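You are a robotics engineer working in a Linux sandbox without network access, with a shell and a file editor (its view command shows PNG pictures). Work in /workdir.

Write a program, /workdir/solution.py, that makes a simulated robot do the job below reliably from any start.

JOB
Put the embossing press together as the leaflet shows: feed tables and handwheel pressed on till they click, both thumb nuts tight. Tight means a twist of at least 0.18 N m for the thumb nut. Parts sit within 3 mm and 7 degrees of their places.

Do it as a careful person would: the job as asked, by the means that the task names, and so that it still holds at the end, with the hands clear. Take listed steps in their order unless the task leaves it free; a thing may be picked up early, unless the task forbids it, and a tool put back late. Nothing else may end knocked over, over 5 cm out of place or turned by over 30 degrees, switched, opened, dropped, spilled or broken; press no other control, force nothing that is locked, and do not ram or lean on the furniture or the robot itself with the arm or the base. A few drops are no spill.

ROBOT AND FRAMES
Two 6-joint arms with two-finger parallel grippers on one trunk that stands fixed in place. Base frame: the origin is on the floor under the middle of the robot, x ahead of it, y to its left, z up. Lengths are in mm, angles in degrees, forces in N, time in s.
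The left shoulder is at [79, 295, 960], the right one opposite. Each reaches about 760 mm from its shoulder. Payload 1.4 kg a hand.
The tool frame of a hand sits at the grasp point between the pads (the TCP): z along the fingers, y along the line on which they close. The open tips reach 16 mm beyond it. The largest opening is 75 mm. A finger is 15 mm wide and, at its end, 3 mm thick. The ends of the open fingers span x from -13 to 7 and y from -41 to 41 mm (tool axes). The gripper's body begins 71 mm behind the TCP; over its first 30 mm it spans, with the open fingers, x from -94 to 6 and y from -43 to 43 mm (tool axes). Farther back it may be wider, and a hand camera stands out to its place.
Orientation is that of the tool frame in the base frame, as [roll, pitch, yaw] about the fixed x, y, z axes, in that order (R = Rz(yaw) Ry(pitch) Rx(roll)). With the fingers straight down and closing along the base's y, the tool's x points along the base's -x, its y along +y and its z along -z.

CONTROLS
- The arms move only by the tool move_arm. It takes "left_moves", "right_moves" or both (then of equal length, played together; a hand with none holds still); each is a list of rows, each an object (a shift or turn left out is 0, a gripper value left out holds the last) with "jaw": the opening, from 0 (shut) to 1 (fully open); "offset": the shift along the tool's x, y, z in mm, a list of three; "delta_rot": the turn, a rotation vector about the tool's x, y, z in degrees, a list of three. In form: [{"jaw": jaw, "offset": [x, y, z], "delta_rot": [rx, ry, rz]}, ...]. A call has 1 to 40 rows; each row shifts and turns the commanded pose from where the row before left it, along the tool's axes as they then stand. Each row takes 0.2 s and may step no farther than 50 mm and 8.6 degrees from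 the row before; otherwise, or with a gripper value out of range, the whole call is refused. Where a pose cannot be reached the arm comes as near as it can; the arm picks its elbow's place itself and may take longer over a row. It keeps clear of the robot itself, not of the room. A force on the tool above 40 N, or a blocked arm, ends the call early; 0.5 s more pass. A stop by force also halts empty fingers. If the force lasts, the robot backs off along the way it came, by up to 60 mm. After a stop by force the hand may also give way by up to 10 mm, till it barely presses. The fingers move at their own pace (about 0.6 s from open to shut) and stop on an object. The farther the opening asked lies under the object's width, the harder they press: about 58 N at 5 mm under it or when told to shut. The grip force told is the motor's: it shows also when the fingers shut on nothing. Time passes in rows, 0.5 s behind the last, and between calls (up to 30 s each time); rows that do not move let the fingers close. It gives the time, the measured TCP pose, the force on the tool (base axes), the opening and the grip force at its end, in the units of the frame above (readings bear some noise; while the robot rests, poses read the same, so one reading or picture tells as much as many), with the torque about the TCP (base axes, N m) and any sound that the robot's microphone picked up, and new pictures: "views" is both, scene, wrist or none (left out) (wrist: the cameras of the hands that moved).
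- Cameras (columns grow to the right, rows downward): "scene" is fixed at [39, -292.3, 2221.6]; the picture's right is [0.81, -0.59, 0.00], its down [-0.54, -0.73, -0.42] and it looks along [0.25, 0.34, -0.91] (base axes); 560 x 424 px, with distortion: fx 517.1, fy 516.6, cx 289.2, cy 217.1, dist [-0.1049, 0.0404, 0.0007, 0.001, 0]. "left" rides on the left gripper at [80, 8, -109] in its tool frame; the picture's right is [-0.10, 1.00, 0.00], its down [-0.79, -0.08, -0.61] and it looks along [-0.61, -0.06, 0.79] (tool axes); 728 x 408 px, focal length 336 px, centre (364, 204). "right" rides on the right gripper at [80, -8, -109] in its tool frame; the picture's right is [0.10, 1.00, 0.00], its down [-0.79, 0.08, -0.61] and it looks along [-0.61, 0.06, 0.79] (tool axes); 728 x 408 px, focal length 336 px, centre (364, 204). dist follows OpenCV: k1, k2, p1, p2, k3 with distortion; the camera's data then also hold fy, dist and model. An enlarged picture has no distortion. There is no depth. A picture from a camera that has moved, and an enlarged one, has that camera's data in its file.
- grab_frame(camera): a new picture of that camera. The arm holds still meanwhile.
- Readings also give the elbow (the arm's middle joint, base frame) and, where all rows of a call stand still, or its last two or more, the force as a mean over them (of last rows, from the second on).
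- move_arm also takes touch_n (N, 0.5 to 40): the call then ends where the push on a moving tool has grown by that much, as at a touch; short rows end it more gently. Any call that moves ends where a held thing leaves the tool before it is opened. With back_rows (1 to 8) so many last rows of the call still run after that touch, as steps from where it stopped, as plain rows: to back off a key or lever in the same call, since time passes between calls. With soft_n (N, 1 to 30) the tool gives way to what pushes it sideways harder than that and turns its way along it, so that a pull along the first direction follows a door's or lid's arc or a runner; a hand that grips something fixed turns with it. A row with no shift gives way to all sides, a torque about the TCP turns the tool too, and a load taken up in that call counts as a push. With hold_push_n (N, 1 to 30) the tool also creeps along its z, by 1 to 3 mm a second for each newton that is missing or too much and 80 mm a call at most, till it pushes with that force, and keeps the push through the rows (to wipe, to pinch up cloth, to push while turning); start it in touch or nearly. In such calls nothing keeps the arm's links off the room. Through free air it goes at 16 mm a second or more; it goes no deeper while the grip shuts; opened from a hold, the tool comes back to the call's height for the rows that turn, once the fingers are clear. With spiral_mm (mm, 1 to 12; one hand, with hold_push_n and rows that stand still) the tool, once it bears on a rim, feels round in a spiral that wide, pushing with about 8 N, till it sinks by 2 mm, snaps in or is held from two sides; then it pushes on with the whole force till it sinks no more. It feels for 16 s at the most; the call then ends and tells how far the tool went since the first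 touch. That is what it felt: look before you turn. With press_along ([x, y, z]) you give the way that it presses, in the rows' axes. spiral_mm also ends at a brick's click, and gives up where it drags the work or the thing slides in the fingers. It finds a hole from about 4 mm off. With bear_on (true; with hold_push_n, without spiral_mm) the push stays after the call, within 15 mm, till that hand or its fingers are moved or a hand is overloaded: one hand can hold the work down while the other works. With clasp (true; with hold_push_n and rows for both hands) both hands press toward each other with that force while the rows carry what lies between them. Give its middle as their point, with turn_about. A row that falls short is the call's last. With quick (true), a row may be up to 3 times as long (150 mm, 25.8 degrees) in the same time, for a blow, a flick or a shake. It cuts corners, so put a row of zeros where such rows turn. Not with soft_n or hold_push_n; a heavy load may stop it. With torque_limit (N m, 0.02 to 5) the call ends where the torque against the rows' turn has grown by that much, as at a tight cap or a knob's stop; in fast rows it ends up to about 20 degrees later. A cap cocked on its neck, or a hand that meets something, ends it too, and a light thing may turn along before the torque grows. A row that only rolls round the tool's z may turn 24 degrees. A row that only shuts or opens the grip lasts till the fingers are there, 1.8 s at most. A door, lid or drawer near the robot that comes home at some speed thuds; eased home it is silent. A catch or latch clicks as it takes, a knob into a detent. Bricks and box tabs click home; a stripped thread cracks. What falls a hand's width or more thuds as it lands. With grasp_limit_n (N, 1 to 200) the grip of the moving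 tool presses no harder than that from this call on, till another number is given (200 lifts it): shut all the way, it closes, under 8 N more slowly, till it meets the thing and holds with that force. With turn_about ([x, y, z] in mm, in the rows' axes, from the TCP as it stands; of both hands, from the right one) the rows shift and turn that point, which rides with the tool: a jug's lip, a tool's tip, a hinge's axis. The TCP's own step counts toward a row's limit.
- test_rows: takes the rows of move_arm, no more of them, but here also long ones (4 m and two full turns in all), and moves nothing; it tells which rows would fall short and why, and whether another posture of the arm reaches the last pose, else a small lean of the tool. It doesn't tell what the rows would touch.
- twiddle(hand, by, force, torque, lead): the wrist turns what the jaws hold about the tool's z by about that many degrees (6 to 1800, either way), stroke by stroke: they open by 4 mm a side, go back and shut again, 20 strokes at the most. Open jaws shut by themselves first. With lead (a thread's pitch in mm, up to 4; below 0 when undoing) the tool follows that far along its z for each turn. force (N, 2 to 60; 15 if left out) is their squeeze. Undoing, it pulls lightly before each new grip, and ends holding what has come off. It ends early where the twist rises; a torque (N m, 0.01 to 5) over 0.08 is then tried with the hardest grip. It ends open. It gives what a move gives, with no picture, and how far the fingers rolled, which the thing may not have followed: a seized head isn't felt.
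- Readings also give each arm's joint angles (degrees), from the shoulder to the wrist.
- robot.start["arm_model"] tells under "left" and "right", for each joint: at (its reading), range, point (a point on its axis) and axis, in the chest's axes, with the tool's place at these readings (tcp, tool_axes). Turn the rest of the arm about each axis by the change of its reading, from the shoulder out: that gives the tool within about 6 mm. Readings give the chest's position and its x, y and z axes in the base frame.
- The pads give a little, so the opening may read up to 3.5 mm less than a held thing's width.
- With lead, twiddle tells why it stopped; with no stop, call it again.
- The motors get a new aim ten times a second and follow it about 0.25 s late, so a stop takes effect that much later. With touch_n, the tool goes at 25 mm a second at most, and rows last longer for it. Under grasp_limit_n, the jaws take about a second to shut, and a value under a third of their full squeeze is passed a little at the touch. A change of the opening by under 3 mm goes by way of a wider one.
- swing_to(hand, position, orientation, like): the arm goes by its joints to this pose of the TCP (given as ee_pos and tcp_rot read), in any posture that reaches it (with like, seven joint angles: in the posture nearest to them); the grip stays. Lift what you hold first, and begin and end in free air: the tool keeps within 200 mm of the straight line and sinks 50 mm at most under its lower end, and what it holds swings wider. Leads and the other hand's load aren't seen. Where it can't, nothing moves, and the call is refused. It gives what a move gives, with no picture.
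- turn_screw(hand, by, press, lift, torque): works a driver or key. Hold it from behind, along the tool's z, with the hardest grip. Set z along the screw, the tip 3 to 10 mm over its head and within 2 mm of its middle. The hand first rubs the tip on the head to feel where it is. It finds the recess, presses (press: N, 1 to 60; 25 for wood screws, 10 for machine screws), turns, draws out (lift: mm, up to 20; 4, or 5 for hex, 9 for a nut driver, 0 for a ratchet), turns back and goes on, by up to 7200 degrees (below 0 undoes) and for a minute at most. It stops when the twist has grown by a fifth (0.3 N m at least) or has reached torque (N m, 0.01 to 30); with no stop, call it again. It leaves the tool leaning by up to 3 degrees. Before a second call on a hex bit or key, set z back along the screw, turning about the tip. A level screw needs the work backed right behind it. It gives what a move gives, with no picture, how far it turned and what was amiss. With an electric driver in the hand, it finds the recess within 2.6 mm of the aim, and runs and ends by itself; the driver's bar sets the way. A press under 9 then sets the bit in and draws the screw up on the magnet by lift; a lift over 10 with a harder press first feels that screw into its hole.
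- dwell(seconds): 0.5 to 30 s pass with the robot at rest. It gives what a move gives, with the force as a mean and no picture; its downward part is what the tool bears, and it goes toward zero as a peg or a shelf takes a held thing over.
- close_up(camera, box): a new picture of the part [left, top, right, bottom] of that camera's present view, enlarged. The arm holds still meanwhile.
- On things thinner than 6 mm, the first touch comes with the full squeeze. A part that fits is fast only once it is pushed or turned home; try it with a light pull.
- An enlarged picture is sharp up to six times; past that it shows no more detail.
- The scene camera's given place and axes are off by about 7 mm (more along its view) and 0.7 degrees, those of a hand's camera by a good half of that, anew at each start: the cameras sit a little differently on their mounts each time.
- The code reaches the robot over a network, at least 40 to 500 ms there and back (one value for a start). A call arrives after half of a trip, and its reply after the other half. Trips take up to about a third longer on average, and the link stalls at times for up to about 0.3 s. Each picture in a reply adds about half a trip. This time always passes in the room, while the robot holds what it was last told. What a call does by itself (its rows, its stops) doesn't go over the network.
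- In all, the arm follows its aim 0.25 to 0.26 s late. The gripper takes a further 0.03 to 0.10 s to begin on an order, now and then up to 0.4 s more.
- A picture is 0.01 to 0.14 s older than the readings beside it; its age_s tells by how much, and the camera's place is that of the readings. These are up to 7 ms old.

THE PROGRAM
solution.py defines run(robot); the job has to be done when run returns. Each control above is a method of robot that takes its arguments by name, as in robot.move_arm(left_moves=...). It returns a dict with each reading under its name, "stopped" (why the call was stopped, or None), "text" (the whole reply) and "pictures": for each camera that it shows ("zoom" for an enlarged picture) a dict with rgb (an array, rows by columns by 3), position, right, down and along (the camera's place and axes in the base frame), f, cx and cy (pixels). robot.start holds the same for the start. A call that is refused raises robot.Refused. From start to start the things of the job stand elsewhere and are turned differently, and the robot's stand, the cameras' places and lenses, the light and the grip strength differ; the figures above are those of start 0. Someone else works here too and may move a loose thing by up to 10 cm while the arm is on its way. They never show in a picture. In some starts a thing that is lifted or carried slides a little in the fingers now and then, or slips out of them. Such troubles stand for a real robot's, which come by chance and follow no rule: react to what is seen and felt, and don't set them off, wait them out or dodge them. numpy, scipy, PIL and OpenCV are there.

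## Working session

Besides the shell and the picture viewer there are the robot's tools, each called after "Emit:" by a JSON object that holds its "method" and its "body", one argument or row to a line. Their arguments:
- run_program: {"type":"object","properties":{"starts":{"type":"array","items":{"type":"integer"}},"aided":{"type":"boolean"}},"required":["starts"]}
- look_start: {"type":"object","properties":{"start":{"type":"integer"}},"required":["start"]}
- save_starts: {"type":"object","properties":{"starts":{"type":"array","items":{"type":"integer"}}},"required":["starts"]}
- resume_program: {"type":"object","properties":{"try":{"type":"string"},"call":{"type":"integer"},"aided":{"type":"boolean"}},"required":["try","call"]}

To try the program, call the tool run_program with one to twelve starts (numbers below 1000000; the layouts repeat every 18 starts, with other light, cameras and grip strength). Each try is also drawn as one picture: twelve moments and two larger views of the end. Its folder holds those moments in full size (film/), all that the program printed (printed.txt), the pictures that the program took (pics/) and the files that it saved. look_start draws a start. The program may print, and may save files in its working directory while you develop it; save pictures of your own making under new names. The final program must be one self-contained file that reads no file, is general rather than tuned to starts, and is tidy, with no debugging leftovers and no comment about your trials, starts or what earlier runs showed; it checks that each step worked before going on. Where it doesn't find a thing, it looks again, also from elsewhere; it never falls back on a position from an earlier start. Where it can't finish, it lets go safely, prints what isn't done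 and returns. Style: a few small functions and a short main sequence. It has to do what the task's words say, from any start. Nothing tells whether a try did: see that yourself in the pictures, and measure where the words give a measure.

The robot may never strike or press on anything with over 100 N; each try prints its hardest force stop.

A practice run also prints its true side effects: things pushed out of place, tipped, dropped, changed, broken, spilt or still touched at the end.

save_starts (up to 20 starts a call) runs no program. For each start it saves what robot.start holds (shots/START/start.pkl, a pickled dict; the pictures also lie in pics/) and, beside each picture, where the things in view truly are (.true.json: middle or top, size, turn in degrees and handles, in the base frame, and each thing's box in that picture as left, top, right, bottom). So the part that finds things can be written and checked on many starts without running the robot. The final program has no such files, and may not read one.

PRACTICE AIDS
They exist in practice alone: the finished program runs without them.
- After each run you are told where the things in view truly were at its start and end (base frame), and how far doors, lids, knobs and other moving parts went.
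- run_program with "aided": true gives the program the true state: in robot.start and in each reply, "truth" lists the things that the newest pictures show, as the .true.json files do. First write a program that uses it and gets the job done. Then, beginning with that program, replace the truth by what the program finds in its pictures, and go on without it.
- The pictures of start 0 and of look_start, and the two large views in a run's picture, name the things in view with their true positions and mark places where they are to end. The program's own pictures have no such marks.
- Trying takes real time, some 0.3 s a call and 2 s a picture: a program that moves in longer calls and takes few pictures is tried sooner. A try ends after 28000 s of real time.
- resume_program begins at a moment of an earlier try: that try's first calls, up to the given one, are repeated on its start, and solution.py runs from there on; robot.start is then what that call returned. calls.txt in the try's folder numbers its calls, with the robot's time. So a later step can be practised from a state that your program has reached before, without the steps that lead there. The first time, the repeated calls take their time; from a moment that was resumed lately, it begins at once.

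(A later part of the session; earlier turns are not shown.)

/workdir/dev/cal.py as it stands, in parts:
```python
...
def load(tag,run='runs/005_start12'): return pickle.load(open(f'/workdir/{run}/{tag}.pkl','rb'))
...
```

Emit:
{"method": "run_program", "body": {
  "starts": [12,30,48,66,84,102,120,138]
}}

```text
start 12: the program ran to its end; ended at 142 s after 55 calls; force stops 0; side effects: press frame is still touched; picture: runs/012_start12/film.png
truly, at the start (base frame, mm): press frame middle [380.0, 0.0, 814.0], turned -90.0 degrees; steel roller middle [351.0, 182.0, 780.0], turned 180.0 degrees; brass roller middle [416.0, 190.0, 780.0], turned 180.0 degrees; bearing block middle [224.0, -40.0, 770.0], turned -100.0 degrees; bearing block middle [398.0, -98.0, 775.0], turned -174.0 degrees; bridge bar middle [420.0, -195.0, 778.0], turned -90.0 degrees; feed table middle [222.0, 217.0, 780.0], turned -177.0 degrees; thumb nut middle [286.0, -198.0, 774.0], turned 142.0 degrees; feed table middle [262.0, 38.0, 781.0], turned 121.0 degrees; thumb nut middle [226.0, -174.0, 770.0], turned 59.0 degrees; handwheel middle [341.0, -245.0, 790.0], turned 180.0 degrees; grey kit board middle [345.0, 0.0, 765.0], turned -90.0 degrees; rest block middle [420.0, -195.0, 773.0], turned -90.0 degrees; cutting plate middle [545.0, 181.0, 761.0], turned -85.0 degrees; tag die middle [512.0, -149.0, 764.0], turned -98.0 degrees; tree die middle [517.0, -203.0, 764.0], turned -84.0 degrees
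truly, at the end (base frame, mm): press frame middle [366.0, 26.0, 824.0], turned -93.0 degrees; steel roller middle [351.0, 182.0, 780.0], turned 180.0 degrees; brass roller middle [416.0, 190.0, 780.0], turned 180.0 degrees; bearing block middle [224.0, -40.0, 770.0], turned -100.0 degrees; bearing block middle [399.0, -98.0, 775.0], turned -174.0 degrees; bridge bar middle [421.0, -195.0, 778.0], turned -90.0 degrees; feed table middle [222.0, 217.0, 780.0], turned -177.0 degrees; thumb nut middle [287.0, -198.0, 774.0], turned 142.0 degrees; feed table middle [263.0, 38.0, 781.0], turned 121.0 degrees; thumb nut middle [227.0, -174.0, 770.0], turned 59.0 degrees; handwheel middle [341.0, -245.0, 790.0], turned 180.0 degrees; grey kit board middle [346.0, 0.0, 765.0], turned -90.0 degrees; frosted plastic shim middle [565.0, -35.0, 760.0], turned -97.0 degrees; rest block middle [421.0, -195.0, 773.0], turned -90.0 degrees; tag die middle [512.0, -149.0, 764.0], turned -98.0 degrees; cutting plate middle [545.0, 181.0, 761.0], turned -85.0 degrees

start 30: the program ran to its end; ended at 95 s after 38 calls; force stops 0; side effects: none; picture: runs/012_start30/film.png
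truly, at the start (base frame, mm): press frame middle [380.0, 0.0, 814.0], turned -90.0 degrees; steel roller middle [351.0, 182.0, 780.0], turned 180.0 degrees; brass roller middle [416.0, 190.0, 780.0], turned 180.0 degrees; bearing block middle [224.0, -40.0, 770.0], turned -100.0 degrees; bearing block middle [398.0, -98.0, 775.0], turned -174.0 degrees; bridge bar middle [420.0, -195.0, 778.0], turned -90.0 degrees; feed table middle [222.0, 217.0, 780.0], turned -177.0 degrees; thumb nut middle [286.0, -198.0, 774.0], turned 142.0 degrees; feed table middle [262.0, 38.0, 781.0], turned 121.0 degrees; thumb nut middle [226.0, -174.0, 770.0], turned 59.0 degrees; handwheel middle [341.0, -245.0, 790.0], turned 180.0 degrees; grey kit board middle [345.0, 0.0, 765.0], turned -90.0 degrees; rest block middle [420.0, -195.0, 773.0], turned -90.0 degrees; cutting plate middle [545.0, 181.0, 761.0], turned -85.0 degrees; tag die middle [512.0, -149.0, 764.0], turned -98.0 degrees; tree die middle [517.0, -203.0, 764.0], turned -84.0 degrees
truly, at the end (base frame, mm): press frame middle [385.0, 3.0, 814.0], turned -94.0 degrees; steel roller middle [352.0, 182.0, 780.0], turned 180.0 degrees; brass roller middle [417.0, 190.0, 780.0], turned 180.0 degrees; bearing block middle [225.0, -40.0, 770.0], turned -100.0 degrees; bearing block middle [399.0, -98.0, 775.0], turned -174.0 degrees; bridge bar middle [421.0, -195.0, 778.0], turned -90.0 degrees; feed table middle [223.0, 217.0, 780.0], turned -176.0 degrees; thumb nut middle [287.0, -198.0, 774.0], turned 142.0 degrees; feed table middle [253.0, 37.0, 781.0], turned 132.0 degrees; thumb nut middle [226.0, -174.0, 770.0], turned 59.0 degrees; handwheel middle [341.0, -245.0, 790.0], turned 180.0 degrees; grey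 kit board middle [346.0, 0.0, 765.0], turned -90.0 degrees; frosted plastic shim middle [565.0, -35.0, 760.0], turned -97.0 degrees; tag die middle [512.0, -149.0, 764.0], turned -98.0 degrees; rest block middle [421.0, -195.0, 773.0], turned -90.0 degrees; star die middle [570.0, -148.0, 764.0], turned -78.0 degrees

start 48: the program ran to its end; ended at 56 s after 30 calls; force stops 0; side effects: press frame is still touched; picture: runs/012_start48/film.png
truly, at the start (base frame, mm): press frame middle [380.0, 0.0, 814.0], turned -90.0 degrees; steel roller middle [351.0, 182.0, 780.0], turned 180.0 degrees; brass roller middle [416.0, 190.0, 780.0], turned 180.0 degrees; bearing block middle [224.0, -40.0, 770.0], turned -100.0 degrees; bearing block middle [398.0, -98.0, 775.0], turned -174.0 degrees; bridge bar middle [420.0, -195.0, 778.0], turned -90.0 degrees; feed table middle [222.0, 217.0, 780.0], turned -177.0 degrees; thumb nut middle [286.0, -198.0, 774.0], turned 142.0 degrees; feed table middle [262.0, 38.0, 781.0], turned 121.0 degrees; thumb nut middle [226.0, -174.0, 770.0], turned 59.0 degrees; handwheel middle [341.0, -245.0, 790.0], turned 180.0 degrees; rest block middle [420.0, -195.0, 773.0], turned -90.0 degrees; grey kit board middle [345.0, 0.0, 765.0], turned -90.0 degrees; tag die middle [512.0, -149.0, 764.0], turned -98.0 degrees; tree die middle [517.0, -203.0, 764.0], turned -84.0 degrees; die tray middle [540.0, -175.0, 765.0], turned -87.0 degrees
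truly, at the end (base frame, mm): press frame middle [358.0, 7.0, 814.0], turned -33.0 degrees; steel roller middle [350.0, 182.0, 780.0], turned 180.0 degrees; brass roller middle [415.0, 190.0, 780.0], turned 180.0 degrees; bearing block middle [224.0, -40.0, 770.0], turned -100.0 degrees; bearing block middle [397.0, -99.0, 775.0], turned -177.0 degrees; bridge bar middle [420.0, -195.0, 778.0], turned -90.0 degrees; feed table middle [222.0, 217.0, 780.0], turned -177.0 degrees; thumb nut middle [286.0, -198.0, 774.0], turned 142.0 degrees; feed table middle [248.0, 34.0, 781.0], turned 97.0 degrees; thumb nut middle [226.0, -174.0, 770.0], turned 59.0 degrees; handwheel middle [340.0, -245.0, 790.0], turned 180.0 degrees; grey kit board middle [345.0, 0.0, 765.0], turned -90.0 degrees; frosted plastic shim middle [565.0, -35.0, 760.0], turned -97.0 degrees; tag die middle [512.0, -149.0, 764.0], turned -98.0 degrees; rest block middle [420.0, -195.0, 773.0], turned -90.0 degrees; star die middle [570.0, -148.0, 764.0], turned -78.0 degrees

start 66: the program ran to its end; ended at 179 s after 83 calls; force stops 0; side effects: none; picture: runs/012_start66/film.png
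truly, at the start (base frame, mm): press frame middle [380.0, 0.0, 814.0], turned -90.0 degrees; steel roller middle [351.0, 182.0, 780.0], turned 180.0 degrees; brass roller middle [416.0, 190.0, 780.0], turned 180.0 degrees; bearing block middle [224.0, -40.0, 770.0], turned -100.0 degrees; bearing block middle [398.0, -98.0, 775.0], turned -174.0 degrees; bridge bar middle [420.0, -195.0, 778.0], turned -90.0 degrees; feed table middle [222.0, 217.0, 780.0], turned -177.0 degrees; thumb nut middle [286.0, -198.0, 774.0], turned 142.0 degrees; feed table middle [262.0, 38.0, 781.0], turned 121.0 degrees; thumb nut middle [226.0, -174.0, 770.0], turned 59.0 degrees; handwheel middle [341.0, -245.0, 790.0], turned 180.0 degrees; grey kit board middle [345.0, 0.0, 765.0], turned -90.0 degrees; rest block middle [420.0, -195.0, 773.0], turned -90.0 degrees; cutting plate middle [545.0, 181.0, 761.0], turned -85.0 degrees; tag die middle [512.0, -149.0, 764.0], turned -98.0 degrees; tree die middle [517.0, -203.0, 764.0], turned -84.0 degrees
truly, at the end (base frame, mm): press frame middle [380.0, 0.0, 814.0], turned -90.0 degrees; steel roller middle [380.0, -8.0, 798.0], turned -180.0 degrees; brass roller middle [380.0, -2.0, 836.0], turned -96.0 degrees; bearing block middle [224.0, -40.0, 770.0], turned -100.0 degrees; bearing block middle [380.0, -50.0, 812.0], turned -90.0 degrees; bridge bar middle [420.0, -195.0, 778.0], turned -90.0 degrees; thumb nut middle [286.0, -198.0, 774.0], turned 142.0 degrees; feed table middle [262.0, 38.0, 781.0], turned 121.0 degrees; thumb nut middle [227.0, -174.0, 770.0], turned 59.0 degrees; handwheel middle [341.0, -245.0, 790.0], turned 180.0 degrees; grey kit board middle [345.0, 0.0, 765.0], turned -90.0 degrees; frosted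 plastic shim middle [565.0, -35.0, 760.0], turned -97.0 degrees; rest block middle [420.0, -195.0, 773.0], turned -90.0 degrees; tag die middle [512.0, -149.0, 764.0], turned -98.0 degrees; die tray middle [540.0, -175.0, 765.0], turned -87.0 degrees; star die middle [570.0, -148.0, 764.0], turned -78.0 degrees

start 84: the program ran to its end; ended at 180 s after 53 calls; force stops 0; side effects: none; picture: runs/012_start84/film.png
truly, at the start (base frame, mm): press frame middle [380.0, 0.0, 814.0], turned -90.0 degrees; steel roller middle [351.0, 182.0, 780.0], turned 180.0 degrees; brass roller middle [416.0, 190.0, 780.0], turned -180.0 degrees; bearing block middle [224.0, -40.0, 770.0], turned -100.0 degrees; bearing block middle [398.0, -98.0, 775.0], turned -174.0 degrees; bridge bar middle [420.0, -195.0, 778.0], turned -90.0 degrees; feed table middle [222.0, 217.0, 780.0], turned -177.0 degrees; thumb nut middle [286.0, -198.0, 774.0], turned 142.0 degrees; feed table middle [262.0, 38.0, 781.0], turned 121.0 degrees; thumb nut middle [226.0, -174.0, 770.0], turned 59.0 degrees; handwheel middle [341.0, -245.0, 790.0], turned 180.0 degrees; grey kit board middle [345.0, 0.0, 765.0], turned -90.0 degrees; rest block middle [420.0, -195.0, 773.0], turned -90.0 degrees; cutting plate middle [545.0, 181.0, 761.0], turned -85.0 degrees; tag die middle [512.0, -149.0, 764.0], turned -98.0 degrees; tree die middle [517.0, -203.0, 764.0], turned -84.0 degrees
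truly, at the end (base frame, mm): press frame middle [380.0, 0.0, 814.0], turned -90.0 degrees; steel roller middle [350.0, 182.0, 780.0], turned 180.0 degrees; brass roller middle [415.0, 190.0, 780.0], turned -180.0 degrees; bearing block middle [224.0, -40.0, 770.0], turned -100.0 degrees; bearing block middle [398.0, -98.0, 775.0], turned -174.0 degrees; bridge bar middle [381.0, 1.0, 843.0], turned -90.0 degrees; feed table middle [222.0, 217.0, 780.0], turned -178.0 degrees; thumb nut middle [393.0, -50.0, 866.0], turned 51.0 degrees; feed table middle [262.0, 38.0, 781.0], turned 121.0 degrees; thumb nut middle [226.0, -174.0, 770.0], turned 59.0 degrees; handwheel middle [341.0, -245.0, 790.0], turned 180.0 degrees; grey kit board middle [345.0, 0.0, 765.0], turned -90.0 degrees; rest block middle [414.0, -196.0, 773.0], turned -90.0 degrees; tag die middle [512.0, -149.0, 764.0], turned -98.0 degrees; frosted plastic shim middle [565.0, -35.0, 760.0], turned -97.0 degrees; tree die middle [517.0, -203.0, 764.0], turned -84.0 degrees

start 102: the program ran to its end; ended at 111 s after 63 calls; force stops 0; side effects: none; picture: runs/012_start102/film.png
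truly, at the start (base frame, mm): press frame middle [380.0, 0.0, 814.0], turned -90.0 degrees; steel roller middle [351.0, 182.0, 780.0], turned 180.0 degrees; brass roller middle [416.0, 190.0, 780.0], turned 180.0 degrees; bearing block middle [224.0, -40.0, 770.0], turned -100.0 degrees; bearing block middle [398.0, -98.0, 775.0], turned -174.0 degrees; bridge bar middle [420.0, -195.0, 778.0], turned -90.0 degrees; feed table middle [222.0, 217.0, 780.0], turned -177.0 degrees; thumb nut middle [286.0, -198.0, 774.0], turned 142.0 degrees; feed table middle [262.0, 38.0, 781.0], turned 121.0 degrees; thumb nut middle [226.0, -174.0, 770.0], turned 59.0 degrees; handwheel middle [341.0, -245.0, 790.0], turned 180.0 degrees; grey kit board middle [345.0, 0.0, 765.0], turned -90.0 degrees; rest block middle [420.0, -195.0, 773.0], turned -90.0 degrees; cutting plate middle [545.0, 181.0, 761.0], turned -85.0 degrees; tag die middle [512.0, -149.0, 764.0], turned -98.0 degrees; tree die middle [517.0, -203.0, 764.0], turned -84.0 degrees
truly, at the end (base frame, mm): press frame middle [380.0, 0.0, 814.0], turned -91.0 degrees; steel roller middle [380.0, -8.0, 809.0], turned -134.0 degrees; brass roller middle [416.0, 190.0, 780.0], turned 180.0 degrees; bearing block middle [224.0, -40.0, 770.0], turned -100.0 degrees; bearing block middle [430.0, -74.0, 775.0], turned -177.0 degrees; bridge bar middle [420.0, -195.0, 778.0], turned -90.0 degrees; feed table middle [222.0, 217.0, 780.0], turned -177.0 degrees; thumb nut middle [286.0, -198.0, 774.0], turned 142.0 degrees; feed table middle [262.0, 38.0, 781.0], turned 121.0 degrees; handwheel middle [374.0, -77.0, 790.0], turned -158.0 degrees; grey kit board middle [345.0, 0.0, 765.0], turned -90.0 degrees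; rest block middle [420.0, -195.0, 773.0], turned -90.0 degrees; tag die middle [512.0, -149.0, 764.0], turned -98.0 degrees; tree die middle [517.0, -203.0, 764.0], turned -84.0 degrees; die tray middle [540.0, -175.0, 765.0], turned -87.0 degrees; frosted plastic shim middle [565.0, -35.0, 760.0], turned -97.0 degrees

start 120: the program ran to its end; ended at 104 s after 55 calls; force stops 0; side effects: press bridge is still touched; picture: runs/012_start120/film.png
truly, at the start (base frame, mm): press frame middle [380.0, 0.0, 814.0], turned -90.0 degrees; steel roller middle [351.0, 182.0, 780.0], turned 180.0 degrees; brass roller middle [416.0, 190.0, 780.0], turned 180.0 degrees; bearing block middle [224.0, -40.0, 770.0], turned -100.0 degrees; bearing block middle [398.0, -98.0, 775.0], turned -174.0 degrees; bridge bar middle [420.0, -195.0, 778.0], turned -90.0 degrees; feed table middle [222.0, 217.0, 780.0], turned -177.0 degrees; thumb nut middle [286.0, -198.0, 774.0], turned 142.0 degrees; feed table middle [262.0, 38.0, 781.0], turned 121.0 degrees; thumb nut middle [226.0, -174.0, 770.0], turned 59.0 degrees; handwheel middle [341.0, -245.0, 790.0], turned 180.0 degrees; rest block middle [420.0, -195.0, 773.0], turned -90.0 degrees; grey kit board middle [345.0, 0.0, 765.0], turned -90.0 degrees; tag die middle [512.0, -149.0, 764.0], turned -98.0 degrees; tree die middle [517.0, -203.0, 764.0], turned -84.0 degrees; cutting plate middle [545.0, 181.0, 761.0], turned -85.0 degrees
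truly, at the end (base frame, mm): press frame middle [380.0, 0.0, 814.0], turned -90.0 degrees; steel roller middle [351.0, 182.0, 780.0], turned 180.0 degrees; brass roller middle [416.0, 190.0, 780.0], turned 180.0 degrees; bearing block middle [224.0, -40.0, 770.0], turned -100.0 degrees; bearing block middle [407.0, -112.0, 775.0], turned 178.0 degrees; bridge bar middle [356.0, -8.0, 820.0], turned -55.0 degrees; feed table middle [222.0, 217.0, 780.0], turned -177.0 degrees; thumb nut middle [357.0, -74.0, 779.0], turned -14.0 degrees; feed table middle [262.0, 38.0, 781.0], turned 121.0 degrees; thumb nut middle [226.0, -174.0, 770.0], turned 59.0 degrees; handwheel middle [341.0, -245.0, 790.0], turned 180.0 degrees; grey kit board middle [345.0, 0.0, 765.0], turned -90.0 degrees; rest block middle [418.0, -195.0, 773.0], turned -92.0 degrees; tag die middle [512.0, -149.0, 764.0], turned -98.0 degrees; frosted plastic shim middle [565.0, -35.0, 760.0], turned -97.0 degrees; tree die middle [517.0, -203.0, 764.0], turned -84.0 degrees

start 138: the program ran to its end; ended at 112 s after 63 calls; force stops 0; side effects: none; picture: runs/012_start138/film.png
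truly, at the start (base frame, mm): press frame middle [380.0, 0.0, 814.0], turned -90.0 degrees; steel roller middle [351.0, 182.0, 780.0], turned 180.0 degrees; brass roller middle [416.0, 190.0, 780.0], turned 180.0 degrees; bearing block middle [224.0, -40.0, 770.0], turned -100.0 degrees; bearing block middle [398.0, -98.0, 775.0], turned -174.0 degrees; bridge bar middle [420.0, -195.0, 778.0], turned -90.0 degrees; feed table middle [222.0, 217.0, 780.0], turned -177.0 degrees; thumb nut middle [286.0, -198.0, 774.0], turned 142.0 degrees; feed table middle [262.0, 38.0, 781.0], turned 121.0 degrees; thumb nut middle [226.0, -174.0, 770.0], turned 59.0 degrees; handwheel middle [341.0, -245.0, 790.0], turned 180.0 degrees; rest block middle [420.0, -195.0, 773.0], turned -90.0 degrees; grey kit board middle [345.0, 0.0, 765.0], turned -90.0 degrees; tag die middle [512.0, -149.0, 764.0], turned -98.0 degrees; tree die middle [517.0, -203.0, 764.0], turned -84.0 degrees; die tray middle [540.0, -175.0, 765.0], turned -87.0 degrees
truly, at the end (base frame, mm): press frame middle [380.0, 0.0, 814.0], turned -90.0 degrees; steel roller middle [380.0, -7.0, 798.0], turned 180.0 degrees; brass roller middle [416.0, 190.0, 780.0], turned 180.0 degrees; bearing block middle [224.0, -40.0, 770.0], turned -100.0 degrees; bearing block middle [412.0, -72.0, 775.0], turned 180.0 degrees; bridge bar middle [420.0, -195.0, 778.0], turned -90.0 degrees; feed table middle [222.0, 217.0, 780.0], turned -177.0 degrees; thumb nut middle [286.0, -198.0, 774.0], turned 142.0 degrees; feed table middle [262.0, 38.0, 781.0], turned 121.0 degrees; thumb nut middle [226.0, -174.0, 770.0], turned 59.0 degrees; handwheel middle [366.0, -129.0, 775.0], turned 51.0 degrees; grey kit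 board middle [345.0, 0.0, 765.0], turned -90.0 degrees; rest block middle [420.0, -195.0, 773.0], turned -90.0 degrees; tag die middle [512.0, -149.0, 764.0], turned -98.0 degrees; tree die middle [517.0, -203.0, 764.0], turned -84.0 degrees; die tray middle [540.0, -175.0, 765.0], turned -87.0 degrees
```

```bash
cd /workdir; for d in runs/012*; do echo $d $(stat -c %y $d/solution.py $d/log.txt $d/film | cut -c12-19) $(tail -1 $d/calls.txt); done; cat runs/012_start12/log.txt runs/012_start30/log.txt
```

```text
runs/012_start102 21:53:45 21:56:21 21:56:38 63 111.1 s close_up
runs/012_start12 21:53:45 21:56:33 21:57:02 55 141.3 s close_up
runs/012_start120 21:53:45 21:56:24 21:56:51 55 103.8 s close_up
runs/012_start138 21:53:07 21:55:51 21:56:01 63 112.3 s close_up
runs/012_start30 21:53:45 21:55:27 21:55:43 38 94.2 s close_up
runs/012_start48 21:53:08 21:54:47 21:55:19 30 55.6 s move_arm
runs/012_start66 21:53:08 21:57:20 21:57:35 83 178.7 s close_up
runs/012_start84 21:53:08 21:57:41 21:57:59 53 180.2 s close_up
calib left 0 0.74 [ -3.55 -18.77   6.53  -3.47  -0.33   0.23] bias [ 0.32  1.34 -1.17  1.98 -2.4   0.48]
calib left -90 0.75 [ 1.09  1.79 -2.04 -0.57 -0.07  0.44] bias [ 0.03  1.53 -1.71  2.45 -2.58  0.36]
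plan table left 2.39 40 [-10.56   0.    10.86] z [-0.   -0.17 -0.98] x [ 0.    0.98 -0.17] [-52.47  23.02 121.3   23.48   3.72   6.1 ] [-47.07  36.56  95.34  38.49   9.38  42.16]
   land [-10.8  -45.56 -17.88  -0.3    0.25   0.01] [ 0.6 -0.6  1.3] 
pick table 0.76 [-0.8  -5.91 -1.52 -0.93 -0.42  0.32]
   land [-10.92 -46.28 -17.55  -0.32   0.32   0.34] [0.6 0.9 1.8] 
shut 0.1 38.8 [0.5 0.2 0.4] [-1.19  0.29 -1.1   0.03  0.13 -0.02]
lifted 0.1 [-0.1  0.8 -2.8] None
   land [-11.4  -44.71 -19.52  -0.01   0.58  -0.23] [0.7 1.2 0.2] 
measure t1a 0.36 [-1.96 -1.19  0.97 -0.03 -1.68 -1.62] 0.7 [-0.87 -3.57 -0.61 -0.34 -0.15 -0.06]
   off seat [-45.88  10.85  40.03  -0.17  -1.33   1.84]
   land [ -1.19 -12.67  -5.44   0.32  -0.47   0.2 ] [ 2.6 -1.7  1. ] 
   land [-0.29 -7.47 -3.04  0.11 -0.76  0.26] [-1.4  1.6  1. ] 
   land [-0.29 -7.47 -3.04  0.11 -0.76  0.26] [-0.8  1.2  1.2] 
measure t1b 0.53 [ 1.45 -0.07  0.77 -0.19  0.5   0.15] 0.71 [-0.03  0.19 -0.36  0.03 -0.14 -0.02]
   off seat [-8.51 -0.36 10.28 -0.75  0.35 -0.34]
  push 4 [-6.91  1.64  7.86 -0.12  0.54 -0.04] [-0.2  0.7  1.2] []
  push 4 [-5.14  2.77  4.5   0.07  0.33 -0.09] [0.5 0.8 0.7] []
  push 4 [-5.46  2.06  0.17 -0.02  0.34 -0.01] [-0.1 -0.4  1.6] []
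  push 4 [-6.43  0.87 -3.1  -0.12  0.44 -0.03] [-0.4  0.7  2.2] []
measure t1c 0.38 [-0.56 -0.35 -1.24 -0.21  2.13 -0.28] 0.68 [-0.55 -0.34 -0.71  0.02  0.14 -0.01]
   off seat [-6.42  1.   -1.17  0.24  2.54  0.28]
  push 8 [-7.47 -1.09 -7.56 -0.23  2.95  0.37] [-1.   0.7  3.9] []
  push 8 [ -8.51  -2.95 -13.62  -0.51   3.16   0.51] [-3.9  1.7  5.8] []
  push 8 [ -9.21  -4.06 -16.12  -0.5    3.16   0.61] [-3.6  2.4  8.8] []
  push 8 [-11.02  -9.32 -29.19  -1.44   3.98   0.7 ] [-2.5 -0.8  7.4] []
  push 8 [-10.83  -9.32 -30.    -1.44   3.98   0.7 ] [-2.2  1.3 11.4] []
  push 8 [-10.84  -9.23 -30.51  -1.44   3.98   0.7 ] [-3.9  1.9 15.9] []
  push 8 [-10.94  -9.14 -31.02  -1.44   3.98   0.7 ] [-4.4  1.4 19.4] []
  push -60 [-10.29  -4.86 -12.76  -1.09   3.67   0.38] [-1.2 -0.3 -1.9] []
measure t1d 0.21 [ 0.67 -0.42 -0.36 -0.22 -1.17 -0.18] 0.67 [ 2.05  1.81  1.39 -0.14 -0.22  0.18]
   off seat [ -9.31  -7.22 -13.69  -1.14   2.64   0.42]
open [-5.1 -0.4  1.4] ['the left forearm leant on something, up to 4 N']
up [-4.9  0.6 -2.4] []
check 0.67 0.27 [-0.05  1.25 -0.3  -0.9  -0.07  0.19]
plan table left 2.02 58 [-0.   -7.44 10.86] z [ 0.18 -0.01 -0.98] x [-0.98  0.01 -0.18] [-37.94  -8.83 161.42  11.53   4.68  49.27] [-38.41  51.97  67.64  49.97  -3.42 -37.71]
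   land [-14.48 -53.24   5.51   0.03   0.05   0.01] [-0.3 -1.2  1.5] 
pick table 0.72 [-0.07  0.14  2.95  0.54  0.51  0.15]
   land [-13.98 -52.83 -31.33   0.38   0.18   0.36] [-0.6  0.6  1.8] 
shut 0.2 38.2 [ 0.1 -0.2  1.1] [ 0.04  0.3   0.06 -0.31  0.01  0.11]
lifted 0.2 [-0.8 -1.  -2.3] None
   land [-14.14 -48.87 -41.27   1.73   0.94   0.68] [ 0.  -0.5  0.7] 
measure t2a 0.18 [-1.02 -0.01 -0.63 -0.12  0.17  0.21] 0.7 [ 2.78  4.67 -0.83  0.25 -0.31 -3.  ]
   off seat [-45.06   9.93  63.09   0.1   -1.83   2.2 ]
   land [ -4.7  -13.12 -12.79   0.65   0.14   0.15] [ 2.1 -0.9  1.6] 
measure t2b 0.23 [ 1.49  1.34 -1.56  0.53  1.11  0.04] 0.69 [-0.53 -0.72 -0.35 -0.12 -0.04  0.05]
   off seat [-14.74   2.73  22.02  -1.09  -1.06  -0.32]
  push 4 [-14.64   2.6   17.99  -1.09  -1.06  -0.32] [ 2.5 -1.9  1.7] []
  push 4 [-15.19   1.76  13.82  -1.19  -0.96  -0.3 ] [-0.6  0.2  1.1] []
  push 4 [-14.25   2.26  10.34  -1.08  -1.06  -0.32] [-0.4  0.8  0.9] []
  push 4 [-13.89   2.62   5.38  -1.08  -1.06  -0.32] [0.7 0.  0.9] []
measure t2c 0.26 [-0.12  0.35 -0.56 -0.25  2.14  0.59] 0.69 [ 0.19 -0.42 -0.23 -0.05 -0.1  -0.08]
   off seat [-14.68   2.47   6.12  -3.33  -0.67  -0.78]
  spiral 130.3 [-13.31   3.33 -38.14  -3.21  -1.17  -0.57] [-1.2  2.1 10.3] ['the left tool went since the first touch: [0.3, -0.1, 0.0]']
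measure t2d 0.0 [ 0.  0. -0.  0.  0. -0.] 0.68 [-1.1   0.48 -2.48  0.1   0.5  -0.03]
   off seat [-12.92   4.54 -35.32  -2.71  -1.23  -0.55]
open [-1.7 -1.6  0.3] []
up [ -5.7   4.9 -16.4] []
check 0.18 0.23 [-0.22  0.09 -0.24 -0.67  0.56 -0.41]
calib left 0 0.76 [ -3.34 -18.3    6.45  -3.24  -0.16   0.52] bias [ 0.34  1.12 -0.87  1.68 -2.37  0.79]
calib left -90 0.76 [ 2.71  3.12 -1.41 -0.42 -0.6   0.37] bias [ 0.01  1.49 -1.6   2.33 -2.39  0.58]
plan table left 2.39 40 [-10.56   0.    10.86] z [-0.   -0.17 -0.98] x [ 0.    0.98 -0.17] [-52.45  23.06 121.19  23.61   3.53   5.88] [-47.05  36.59  95.23  38.61   9.19  41.94]
   land [-15.07 -54.87 -22.48  -0.27   0.35  -0.06] [0.4 0.7 1.1] 
pick table 0.79 [-1.1  -5.43 -1.26 -0.81 -0.4   0.1 ]
   land [-13.83 -55.96 -22.45  -0.22   0.51   0.32] [0.3 0.5 1.3] 
shut 0.0 37.1 [0.1 0.2 0.4] [-1.59  0.3  -1.78  0.33  0.41  0.16]
lifted 0.0 [-0.9  0.8 -2.8] None
   land [-15.22 -55.54 -24.3   -0.25   0.59  -0.19] [-0.3  0.2  2. ] 
measure t1a 0.13 [ 1.21  0.06  0.54 -0.01 -0.21  0.03] 0.73 [-0.43 -2.71  0.04 -0.24 -0.36 -0.01]
   off seat [-59.3   15.54  44.01  -0.19   0.25   0.1 ]
   land [ -3.04 -14.31  -8.73   0.52  -0.21   0.05] [0.8 0.2 0.9] 
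   land [ 1.56 -5.31 -0.73 -0.08 -0.5   0.22] [-1.6  1.   1.1] 
   land [-0.74 -2.61 -4.33 -0.08 -0.11  0.32] [-0.2  1.   0.8] 
measure t1b 0.31 [ 2.02  0.28  1.84  0.28 -1.76  0.21] 0.74 [-0.56 -0.57  0.01 -0.07 -0.08 -0.04]
   off seat [-4.79  1.3   9.73 -0.47 -1.61 -0.54]
  spiral 45.2 [ -8.47  -7.75 -36.08  -0.97   0.18   0.21] [0.1 0.3 1.3] ['the left tool went since the first touch: [-7.8, 2.4, -13.4]', 'stopped in row 2 (left hand): it sank and bears again, or is held from two sides; the commanded pose is now the measured one']
measure t1d 0.0 [ 0.  0. -0. -0.  0.  0.] 0.71 [-1.02  2.99 -1.07  0.19  0.43  0.26]
   off seat [ -5.65  -6.63 -35.38  -0.54  -0.    -0.05]
open [-6.7 -2.7  5.7] ['the left forearm leant on something, up to 5 N']
up [-3.5 -0.8 -2.3] []
check 0.68 0.34 [-0.08  0.65 -0.3  -0.77 -0.05  0.04]
plan table left 2.02 58 [ 0.    7.44 10.86] z [ 0.18 -0.01 -0.98] x [-0.98 -0.   -0.18] [-37.92  -8.79 161.31  11.65   4.49  49.05] [-38.32  51.2   68.52  49.59  -3.82 -38.44]
travel stopped stopped in row 15 (left hand): the arm was blocked (arm near the robot's body); the commanded pose is now the measured one
   land [-3.39  0.25 -7.66 -0.32 -0.56 -0.17] [ 2.1 -2.3 -0.1] 
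pick table 0.78 [ 0.26 -2.03  3.28 -0.68  0.22  1.22]
   land [ -3.    -1.78 -44.94  -1.1   -0.29   1.02] [ 0.1 -1.1 -0.2] 
shut 0.2 40.3 [ 0.7 -1.7  0. ] [ 0.46  0.91  0.11  0.   -0.09  0.22]
lifted 0.2 [-1.6  0.2 -2.4] None
   land [ -0.45   2.03 -40.29  -1.32  -0.71   1.09] [ 5.1 -4.4  0.5] 
measure t2a 0.17 [-0.28 -0.09 -0.44 -0.13  0.34  0.39] 0.71 [ 1.37  5.58 -2.22  0.39  0.2  -4.21]
   off seat [ 3.24 -1.17 62.78 -0.92  1.1   2.75]
   land [ -1.18   0.56 -12.46  -0.59   0.38  -0.19] [ 1.5 -1.9  0.1] 
measure t2b 0.1 [ 0.42  0.19 -0.38  0.32  0.91 -0.03] 0.72 [ 1.08  1.12 -0.22 -0.07  0.    0.1 ]
   off seat [ 0.95  0.17 20.55 -0.57  0.36  0.04]
  spiral 88.8 [  2.15   2.97 -48.39   0.55  -0.39   0.18] [-0.2  0.8  0.6] ['stops so far: 1']
measure t2d 0.0 [ 0. -0.  0. -0.  0. -0.] 0.68 [-0.09 -0.01 -1.32 -0.08  0.03 -0.05]
   off seat [  2.07   3.08 -47.05   0.58  -0.32   0.23]
open [-0.5 -0.1  1.3] ['stops so far: 1']
up [-4.5  3.7 -2.6] ['stops so far: 1']
check 0.68 0.2 [-0.22 -0.28 -0.86 -0.05  0.08 -0.48]
```

```bash
cd /workdir; python3 - <<'E'
import pickle,numpy as np
np.set_printoptions(precision=1,suppress=True,linewidth=170)
for s in (12,30):
  for c in pickle.load(open(f'runs/012_start{s}/calls.pkl','rb'))[:5]: print(s,c[0],c[1][:3,3],c[2][:3,3]-c[1][:3,3],c[1][:3,0],c[6],c[7])
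E
cat runs/012_start48/log.txt; cat runs/012_start84/log.txt
```

```text
12 left [283.9   9.7 931.1] [ 9.4 48.3 22. ] [-1.  0.  0.] None 2.3
12 left [387.   86.3 932.9] [ 8.4 45.  21.1] [-0.   1.  -0.1] None 10.5
12 left [251.8  40.2 901. ] [12.7 46.  18.7] [-0.5  0.8 -0.2] None 16.1
12 left [249.3  41.3 830.5] [13.3 44.5 23.2] [-0.5  0.8 -0.2] None 18.9
12 left [247.7  36.4 787.2] [14.1 44.3 23.4] [-0.5  0.8 -0.2] None 22.4
30 left [280.1   7.4 930. ] [10.6 55.9 26.1] [-1.  0. -0.] None 2.0
30 left [384.5  90.2 931.7] [11.6 54.8 24.6] [-0.   1.  -0.1] None 9.7
30 left [252.2  40.5 901.2] [16.9 56.2 22.8] [-0.5  0.8 -0.2] None 14.8
30 left [249.7  41.5 830.7] [17.6 53.8 27.8] [-0.5  0.8 -0.2] None 17.4
30 left [247.9  37.1 787.6] [17.  53.9 28.3] [-0.5  0.8 -0.2] None 20.4
calib right 0 0.72 [  5.   -11.39   1.36  -2.13  -0.12  -0.87] bias [ 0.3  -0.7   1.27 -1.72 -1.56 -0.54]
calib right 90 0.73 [ 0.84  0.97 -0.36  0.02  0.25 -0.47] bias [ 0.32 -0.92  1.56 -1.84 -1.49 -0.78]
[34.16 44.78 77.23 59.19  1.49 35.26]
   land [ 0.9  -1.81 -1.31 -0.21  0.03 -0.38] [-0.1  0.6  0.9] 
shut 12.0 [-0.1  2.5  3.1]
drag [ 0.18  0.06 -0.28 -0.11 -0.59 -0.11] [4.7 4.8 2.8] [-0.7, 0.29, 0.03]
drag [-0.53  1.    0.21  0.08 -1.58 -0.02] [6.1 3.6 4.1] [-0.76, 0.33, 0.08]
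drag [-0.41  1.24 -0.14  0.07 -2.67  0.07] [6.9 5.1 3. ] [-0.75, 0.29, 0.13]
drag [-0.11  0.78  0.1   0.26 -3.87  0.07] [7.1 4.2 2.7] [-0.75, 0.31, 0.12]
drag [ 0.39  0.83 -0.01  0.25 -4.86  0.06] [7.6 4.3 3.5] [-0.73, 0.31, 0.1]
dragged 0.69 frame [-4.35  3.05  1.13 -0.38  0.82  0.2 ] in hand [ 4.62  2.26 -1.52  0.61  5.68 -0.1 ]
lift [ 0.4   0.43  0.29  0.15 -4.86  0.05] [ 4.9  3.8 -2.1] [-0.69, 0.26, 0.14] []
lift [ 1.02 -0.14  0.32 -0.07 -4.94 -0.46] [ 1.4  0.3 -6.4] [-0.51, 0.03, 0.1] []
lift [-3.71 -4.68  0.2  -1.07 -4.   -1.  ] [ -0.2  -1.3 -10.2] [-0.1, -0.38, -0.04] []
lift [-12.96 -11.53   2.27  -2.54  -2.16  -1.12] [ -1.6  -1.5 -12.8] [-0.27, -0.33, 0.01] []
lift [-20.2  -16.66   5.04  -3.81  -0.74  -1.  ] [ -2.4  -1.6 -15. ] [-0.48, -0.15, 0.02] []
lift [-28.81 -25.42   8.87  -5.68   0.89  -0.84] [ -3.5  -2.4 -17.2] [-0.63, -0.02, 0.0] []
lifted 0.69 frame [-30.5  -22.56  10.24  -5.62   3.46  -0.98] in hand [ 1.75  2.71 -1.59 -0.04  2.58  0.04]
down 0.69 frame [-29.11 -21.5    0.4   -0.2    0.08  -0.14] in hand [-1.98  6.   -4.1  -3.77 -1.51 -0.17]
turn [-18.48 -11.3   -0.28  -0.79  -0.84  14.78] [-0.1 -3.9  2.2] [0.45, -0.08, -0.64]
turn [-16.3    1.77  -0.08   0.04  -3.11  34.17] [-3.7 -3.8  1.6] [0.47, -0.18, -0.83]
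turn [-22.23   9.04   0.36   1.33  -4.15  53.28] [-3.2 -1.8  1.7] [0.07, 0.28, -0.97]
drag [-21.23   9.64   0.79  -1.85  -0.59  55.91] [ -1.2 -10.7   0.8] [0.69, 0.43, -0.45]
drag [-21.05  10.22   0.53  -2.84   0.17  56.53] [ -1.1 -10.4   1.4] [0.67, 0.47, -0.36]
turned 0.7 frame [-24.01  14.67   3.66   0.18  -0.18  56.57] in hand [-2.01  4.82 -3.33 -2.39 -1.68 -0.05]
calib right 0 0.74 [ 4.94 -9.73  1.27 -1.52 -0.05 -0.49] bias [ 0.51 -0.49  0.95 -1.34 -1.09  0.04]
calib right 90 0.74 [-0.63  0.02 -0.89 -0.5   0.67 -0.45] bias [ 0.44 -0.97  1.62 -1.86 -1.1  -0.23]
plan bridge right 0.54 43.8 [-1.56  0.   13.86] z [ 0.    0.17 -0.98] x [-0.   -0.98 -0.17] [ 17.68  34.4  102.64  41.03  -8.39 -71.38] [ 43.91  41.86  74.38  57.94  -6.03 -44.98]
   land [-1.77  0.87 -0.42  0.27  0.35 -0.11] [1.  0.5 0.8] 
pick bridge 0.87 [-2.6   2.6  -1.97 -0.99  1.25 -0.14]
   land [-0.7   0.98  1.23 -0.05 -0.21 -0.19] [ 0.  -0.3  1.2] 
shut 43.4 52.2 [ 0.7 -0.4  2.2] [-0.19 -0.2  -0.1   0.1   0.1  -0.08]
lifted 43.4 [-1.4 -0.6 -3.7] None
   land [ 0.33 -0.52 -0.3  -0.24 -0.36 -0.07] [-0.5  1.3 -0.5] 
measure bridgea 0.64 [ 0.08 -0.12 -0.97  0.74 -1.01  0.  ] 0.66 [-1.29  2.18  1.34  0.16  0.26 -0.15]
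   off seat [ 1.53  0.51 33.94  0.63  1.08  0.11]
   land [-1.22 -0.35 -0.98 -0.58  0.13 -0.06] [0.5 1.1 0.6] 
   land [-0.72  0.55  0.62  0.11  0.02  0.12] [ 1.2 -0.3  0.9] 
   land [-0.52  0.35  0.32  0.11  0.02  0.02] [-0.4 -0.8  0.2] 
measure bridgeb 0.61 [ 0.05 -0.04  0.01  0.    0.19 -0.03] 0.67 [-0.64  0.6   1.05 -0.34 -0.    0.03]
   off seat [ 1.52  1.12 20.6   0.03  0.03 -0.02]
  push 6 [ 2.29  0.3  14.49 -0.08 -0.16 -0.11] [-0.1  0.9  0.4] []
  push 6 [ 2.31  0.29  8.41 -0.07 -0.17 -0.01] [1.3 0.4 0.2] []
  push 8 [ 2.    0.4   2.35  0.02 -0.07 -0.02] [0.2 1.3 0.4] []
  push 6 [ 1.9   0.3   2.15  0.02 -0.07 -0.02] [1.8 2.6 5.4] []
measure bridgec 0.53 [ 0.03  0.07  0.02  0.11 -0.05 -0.09] 0.67 [-0.57  0.5   0.01  0.17  0.26 -0.01]
   off seat [ 2.19  0.44  2.13  0.4  -0.19  0.06]
open [0.7 0.1 0.6] []
up [ 0.3 -0.2 -1.8] []
check 0.67 0.77 [-0.06  0.38  1.47  0.19 -0.25  0.12]
plan nut right 2.79 27.3 [-0.  0. 10.] z [-0.01 -0.   -1.  ] x [ 0.78 -0.62 -0.  ] [ 24.06  22.04 126.5   32.68   1.1   -0.98] [ 42.83  34.8   83.15  63.66   0.9  -97.89]
   land [ 0.92 -1.07  1.47 -0.23 -0.18 -0.06] [-0.6  1.   1.4] 
pick nut 0.62 [-1.15 -0.15 -3.26 -0.61  0.21  0.06]
   land [ 1.53  0.    1.2  -0.18 -0.44  0.11] [-0.4 -0.3  3.3] 
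shut 26.5 51.9 [-0.3 -0.7  2.1] [ 0.71 -1.19 -0.21 -0.32 -0.26  0.01]
lifted 26.5 [-0.9 -1.1 -2.3] None
   land [-1.24 -0.14 -4.07 -0.27  0.64  0.04] [0.3 0.1 1.7] 
measure n1a 0.7 [ 0.17  0.05 -0.98 -0.    1.61  0.  ] 0.67 [ 1.17 -4.06 -1.8  -0.33 -0.05 -0.21]
   off seat [-3.36  0.3  32.57  1.85 -0.4   0.16]
   land [ 0.22 -1.25 -0.29  0.43  0.3  -0.41] [-0.1  0.2  1.4] 
   land [ 0.42  0.15  2.01  0.19 -0.15  0.09] [-1.1 -0.3  1. ] 
   land [ 0.22  0.45  2.61  0.05 -0.16 -0.11] [2.  2.9 0.3] 
measure n1b 0.73 [ 0.41 -0.05 -0.58  0.02  1.19 -0.  ] 0.71 [-0.25  0.07  0.3  -0.23 -0.09 -0.01]
   off seat [ 1.28  0.48 11.44  0.7  -0.54  0.13]
  push 4 [ 0.85  0.78  9.27  0.83 -0.39  0.12] [2.7 2.8 2.4] []
  push 4 [-0.02  0.57  6.33  0.86 -0.03  0.12] [0.7 1.6 2.4] []
  push 4 [-0.02  0.47  6.13  0.86 -0.03  0.12] [3.3 2.3 6.3] []
measure n1c 0.77 [ 0.2  -0.1  -0.28 -0.29  1.52  0.01] 0.71 [-0.1   0.51 -0.14  0.05  0.03 -0.06]
   off seat [ 0.46  0.81  6.59  1.9  -1.25  0.18]
twiddle 98.6 [ -1.62   0.     0.91   5.03   5.74 135.7 ] [ 2.5  0.5 -1. ] 27.2 ['fingers rolled: 203.0', 'strokes: 5', 'stopped: the arm has no room for the strokes']
 frame 0.7 [ 0.4   1.97 -1.13  2.11 -0.15  0.24] nut 0.66 [ -3.86  -0.18   6.68   0.73   3.18 135.59]
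twiddle 125.7 [ -1.3   -0.37   1.81   2.96   3.55 132.94] [6.2 3.2 1.3] 27.1 ['fingers rolled: 3.0', 'strokes: 3', 'stopped: the arm has no room for the strokes']
 frame 0.7 [ 0.18 -0.33 -0.08 -0.02 -0.04 -0.06] nut 0.66 [ -3.54  -0.3    6.38   0.93   2.3  133.05]
twiddle 151.6 [  0.9   -0.12   2.     2.94   3.4  132.11] [ 4.2  2.3 -0.3] 26.5 ['fingers rolled: 3.0', 'strokes: 3', 'stopped: the arm has no room for the strokes']
 frame 0.71 [ 0.09 -0.36  0.01 -0.07  0.11 -0.05] nut 0.56 [ -1.84  -0.25   4.79   1.71   2.46 132.24]
twiddle 177.0 [  4.72   0.46   1.34   2.92   3.89 131.33] [1.7 1.2 1.1] 26.7 ['fingers rolled: 3.0', 'strokes: 3', 'stopped: the arm has no room for the strokes']
 frame 0.72 [ 1.11 -1.38 -0.95 -0.34 -0.04 -0.24] nut 0.39 [ -0.48  -0.34   3.21   1.96   3.4  131.61]
open [1.3 1.4 0.3] []
up [ 3.5  1.8 -1.6] []
check 0.78 0.57 [-0.02 -0.09  2.16 -0.54  1.09 -0.01]
```

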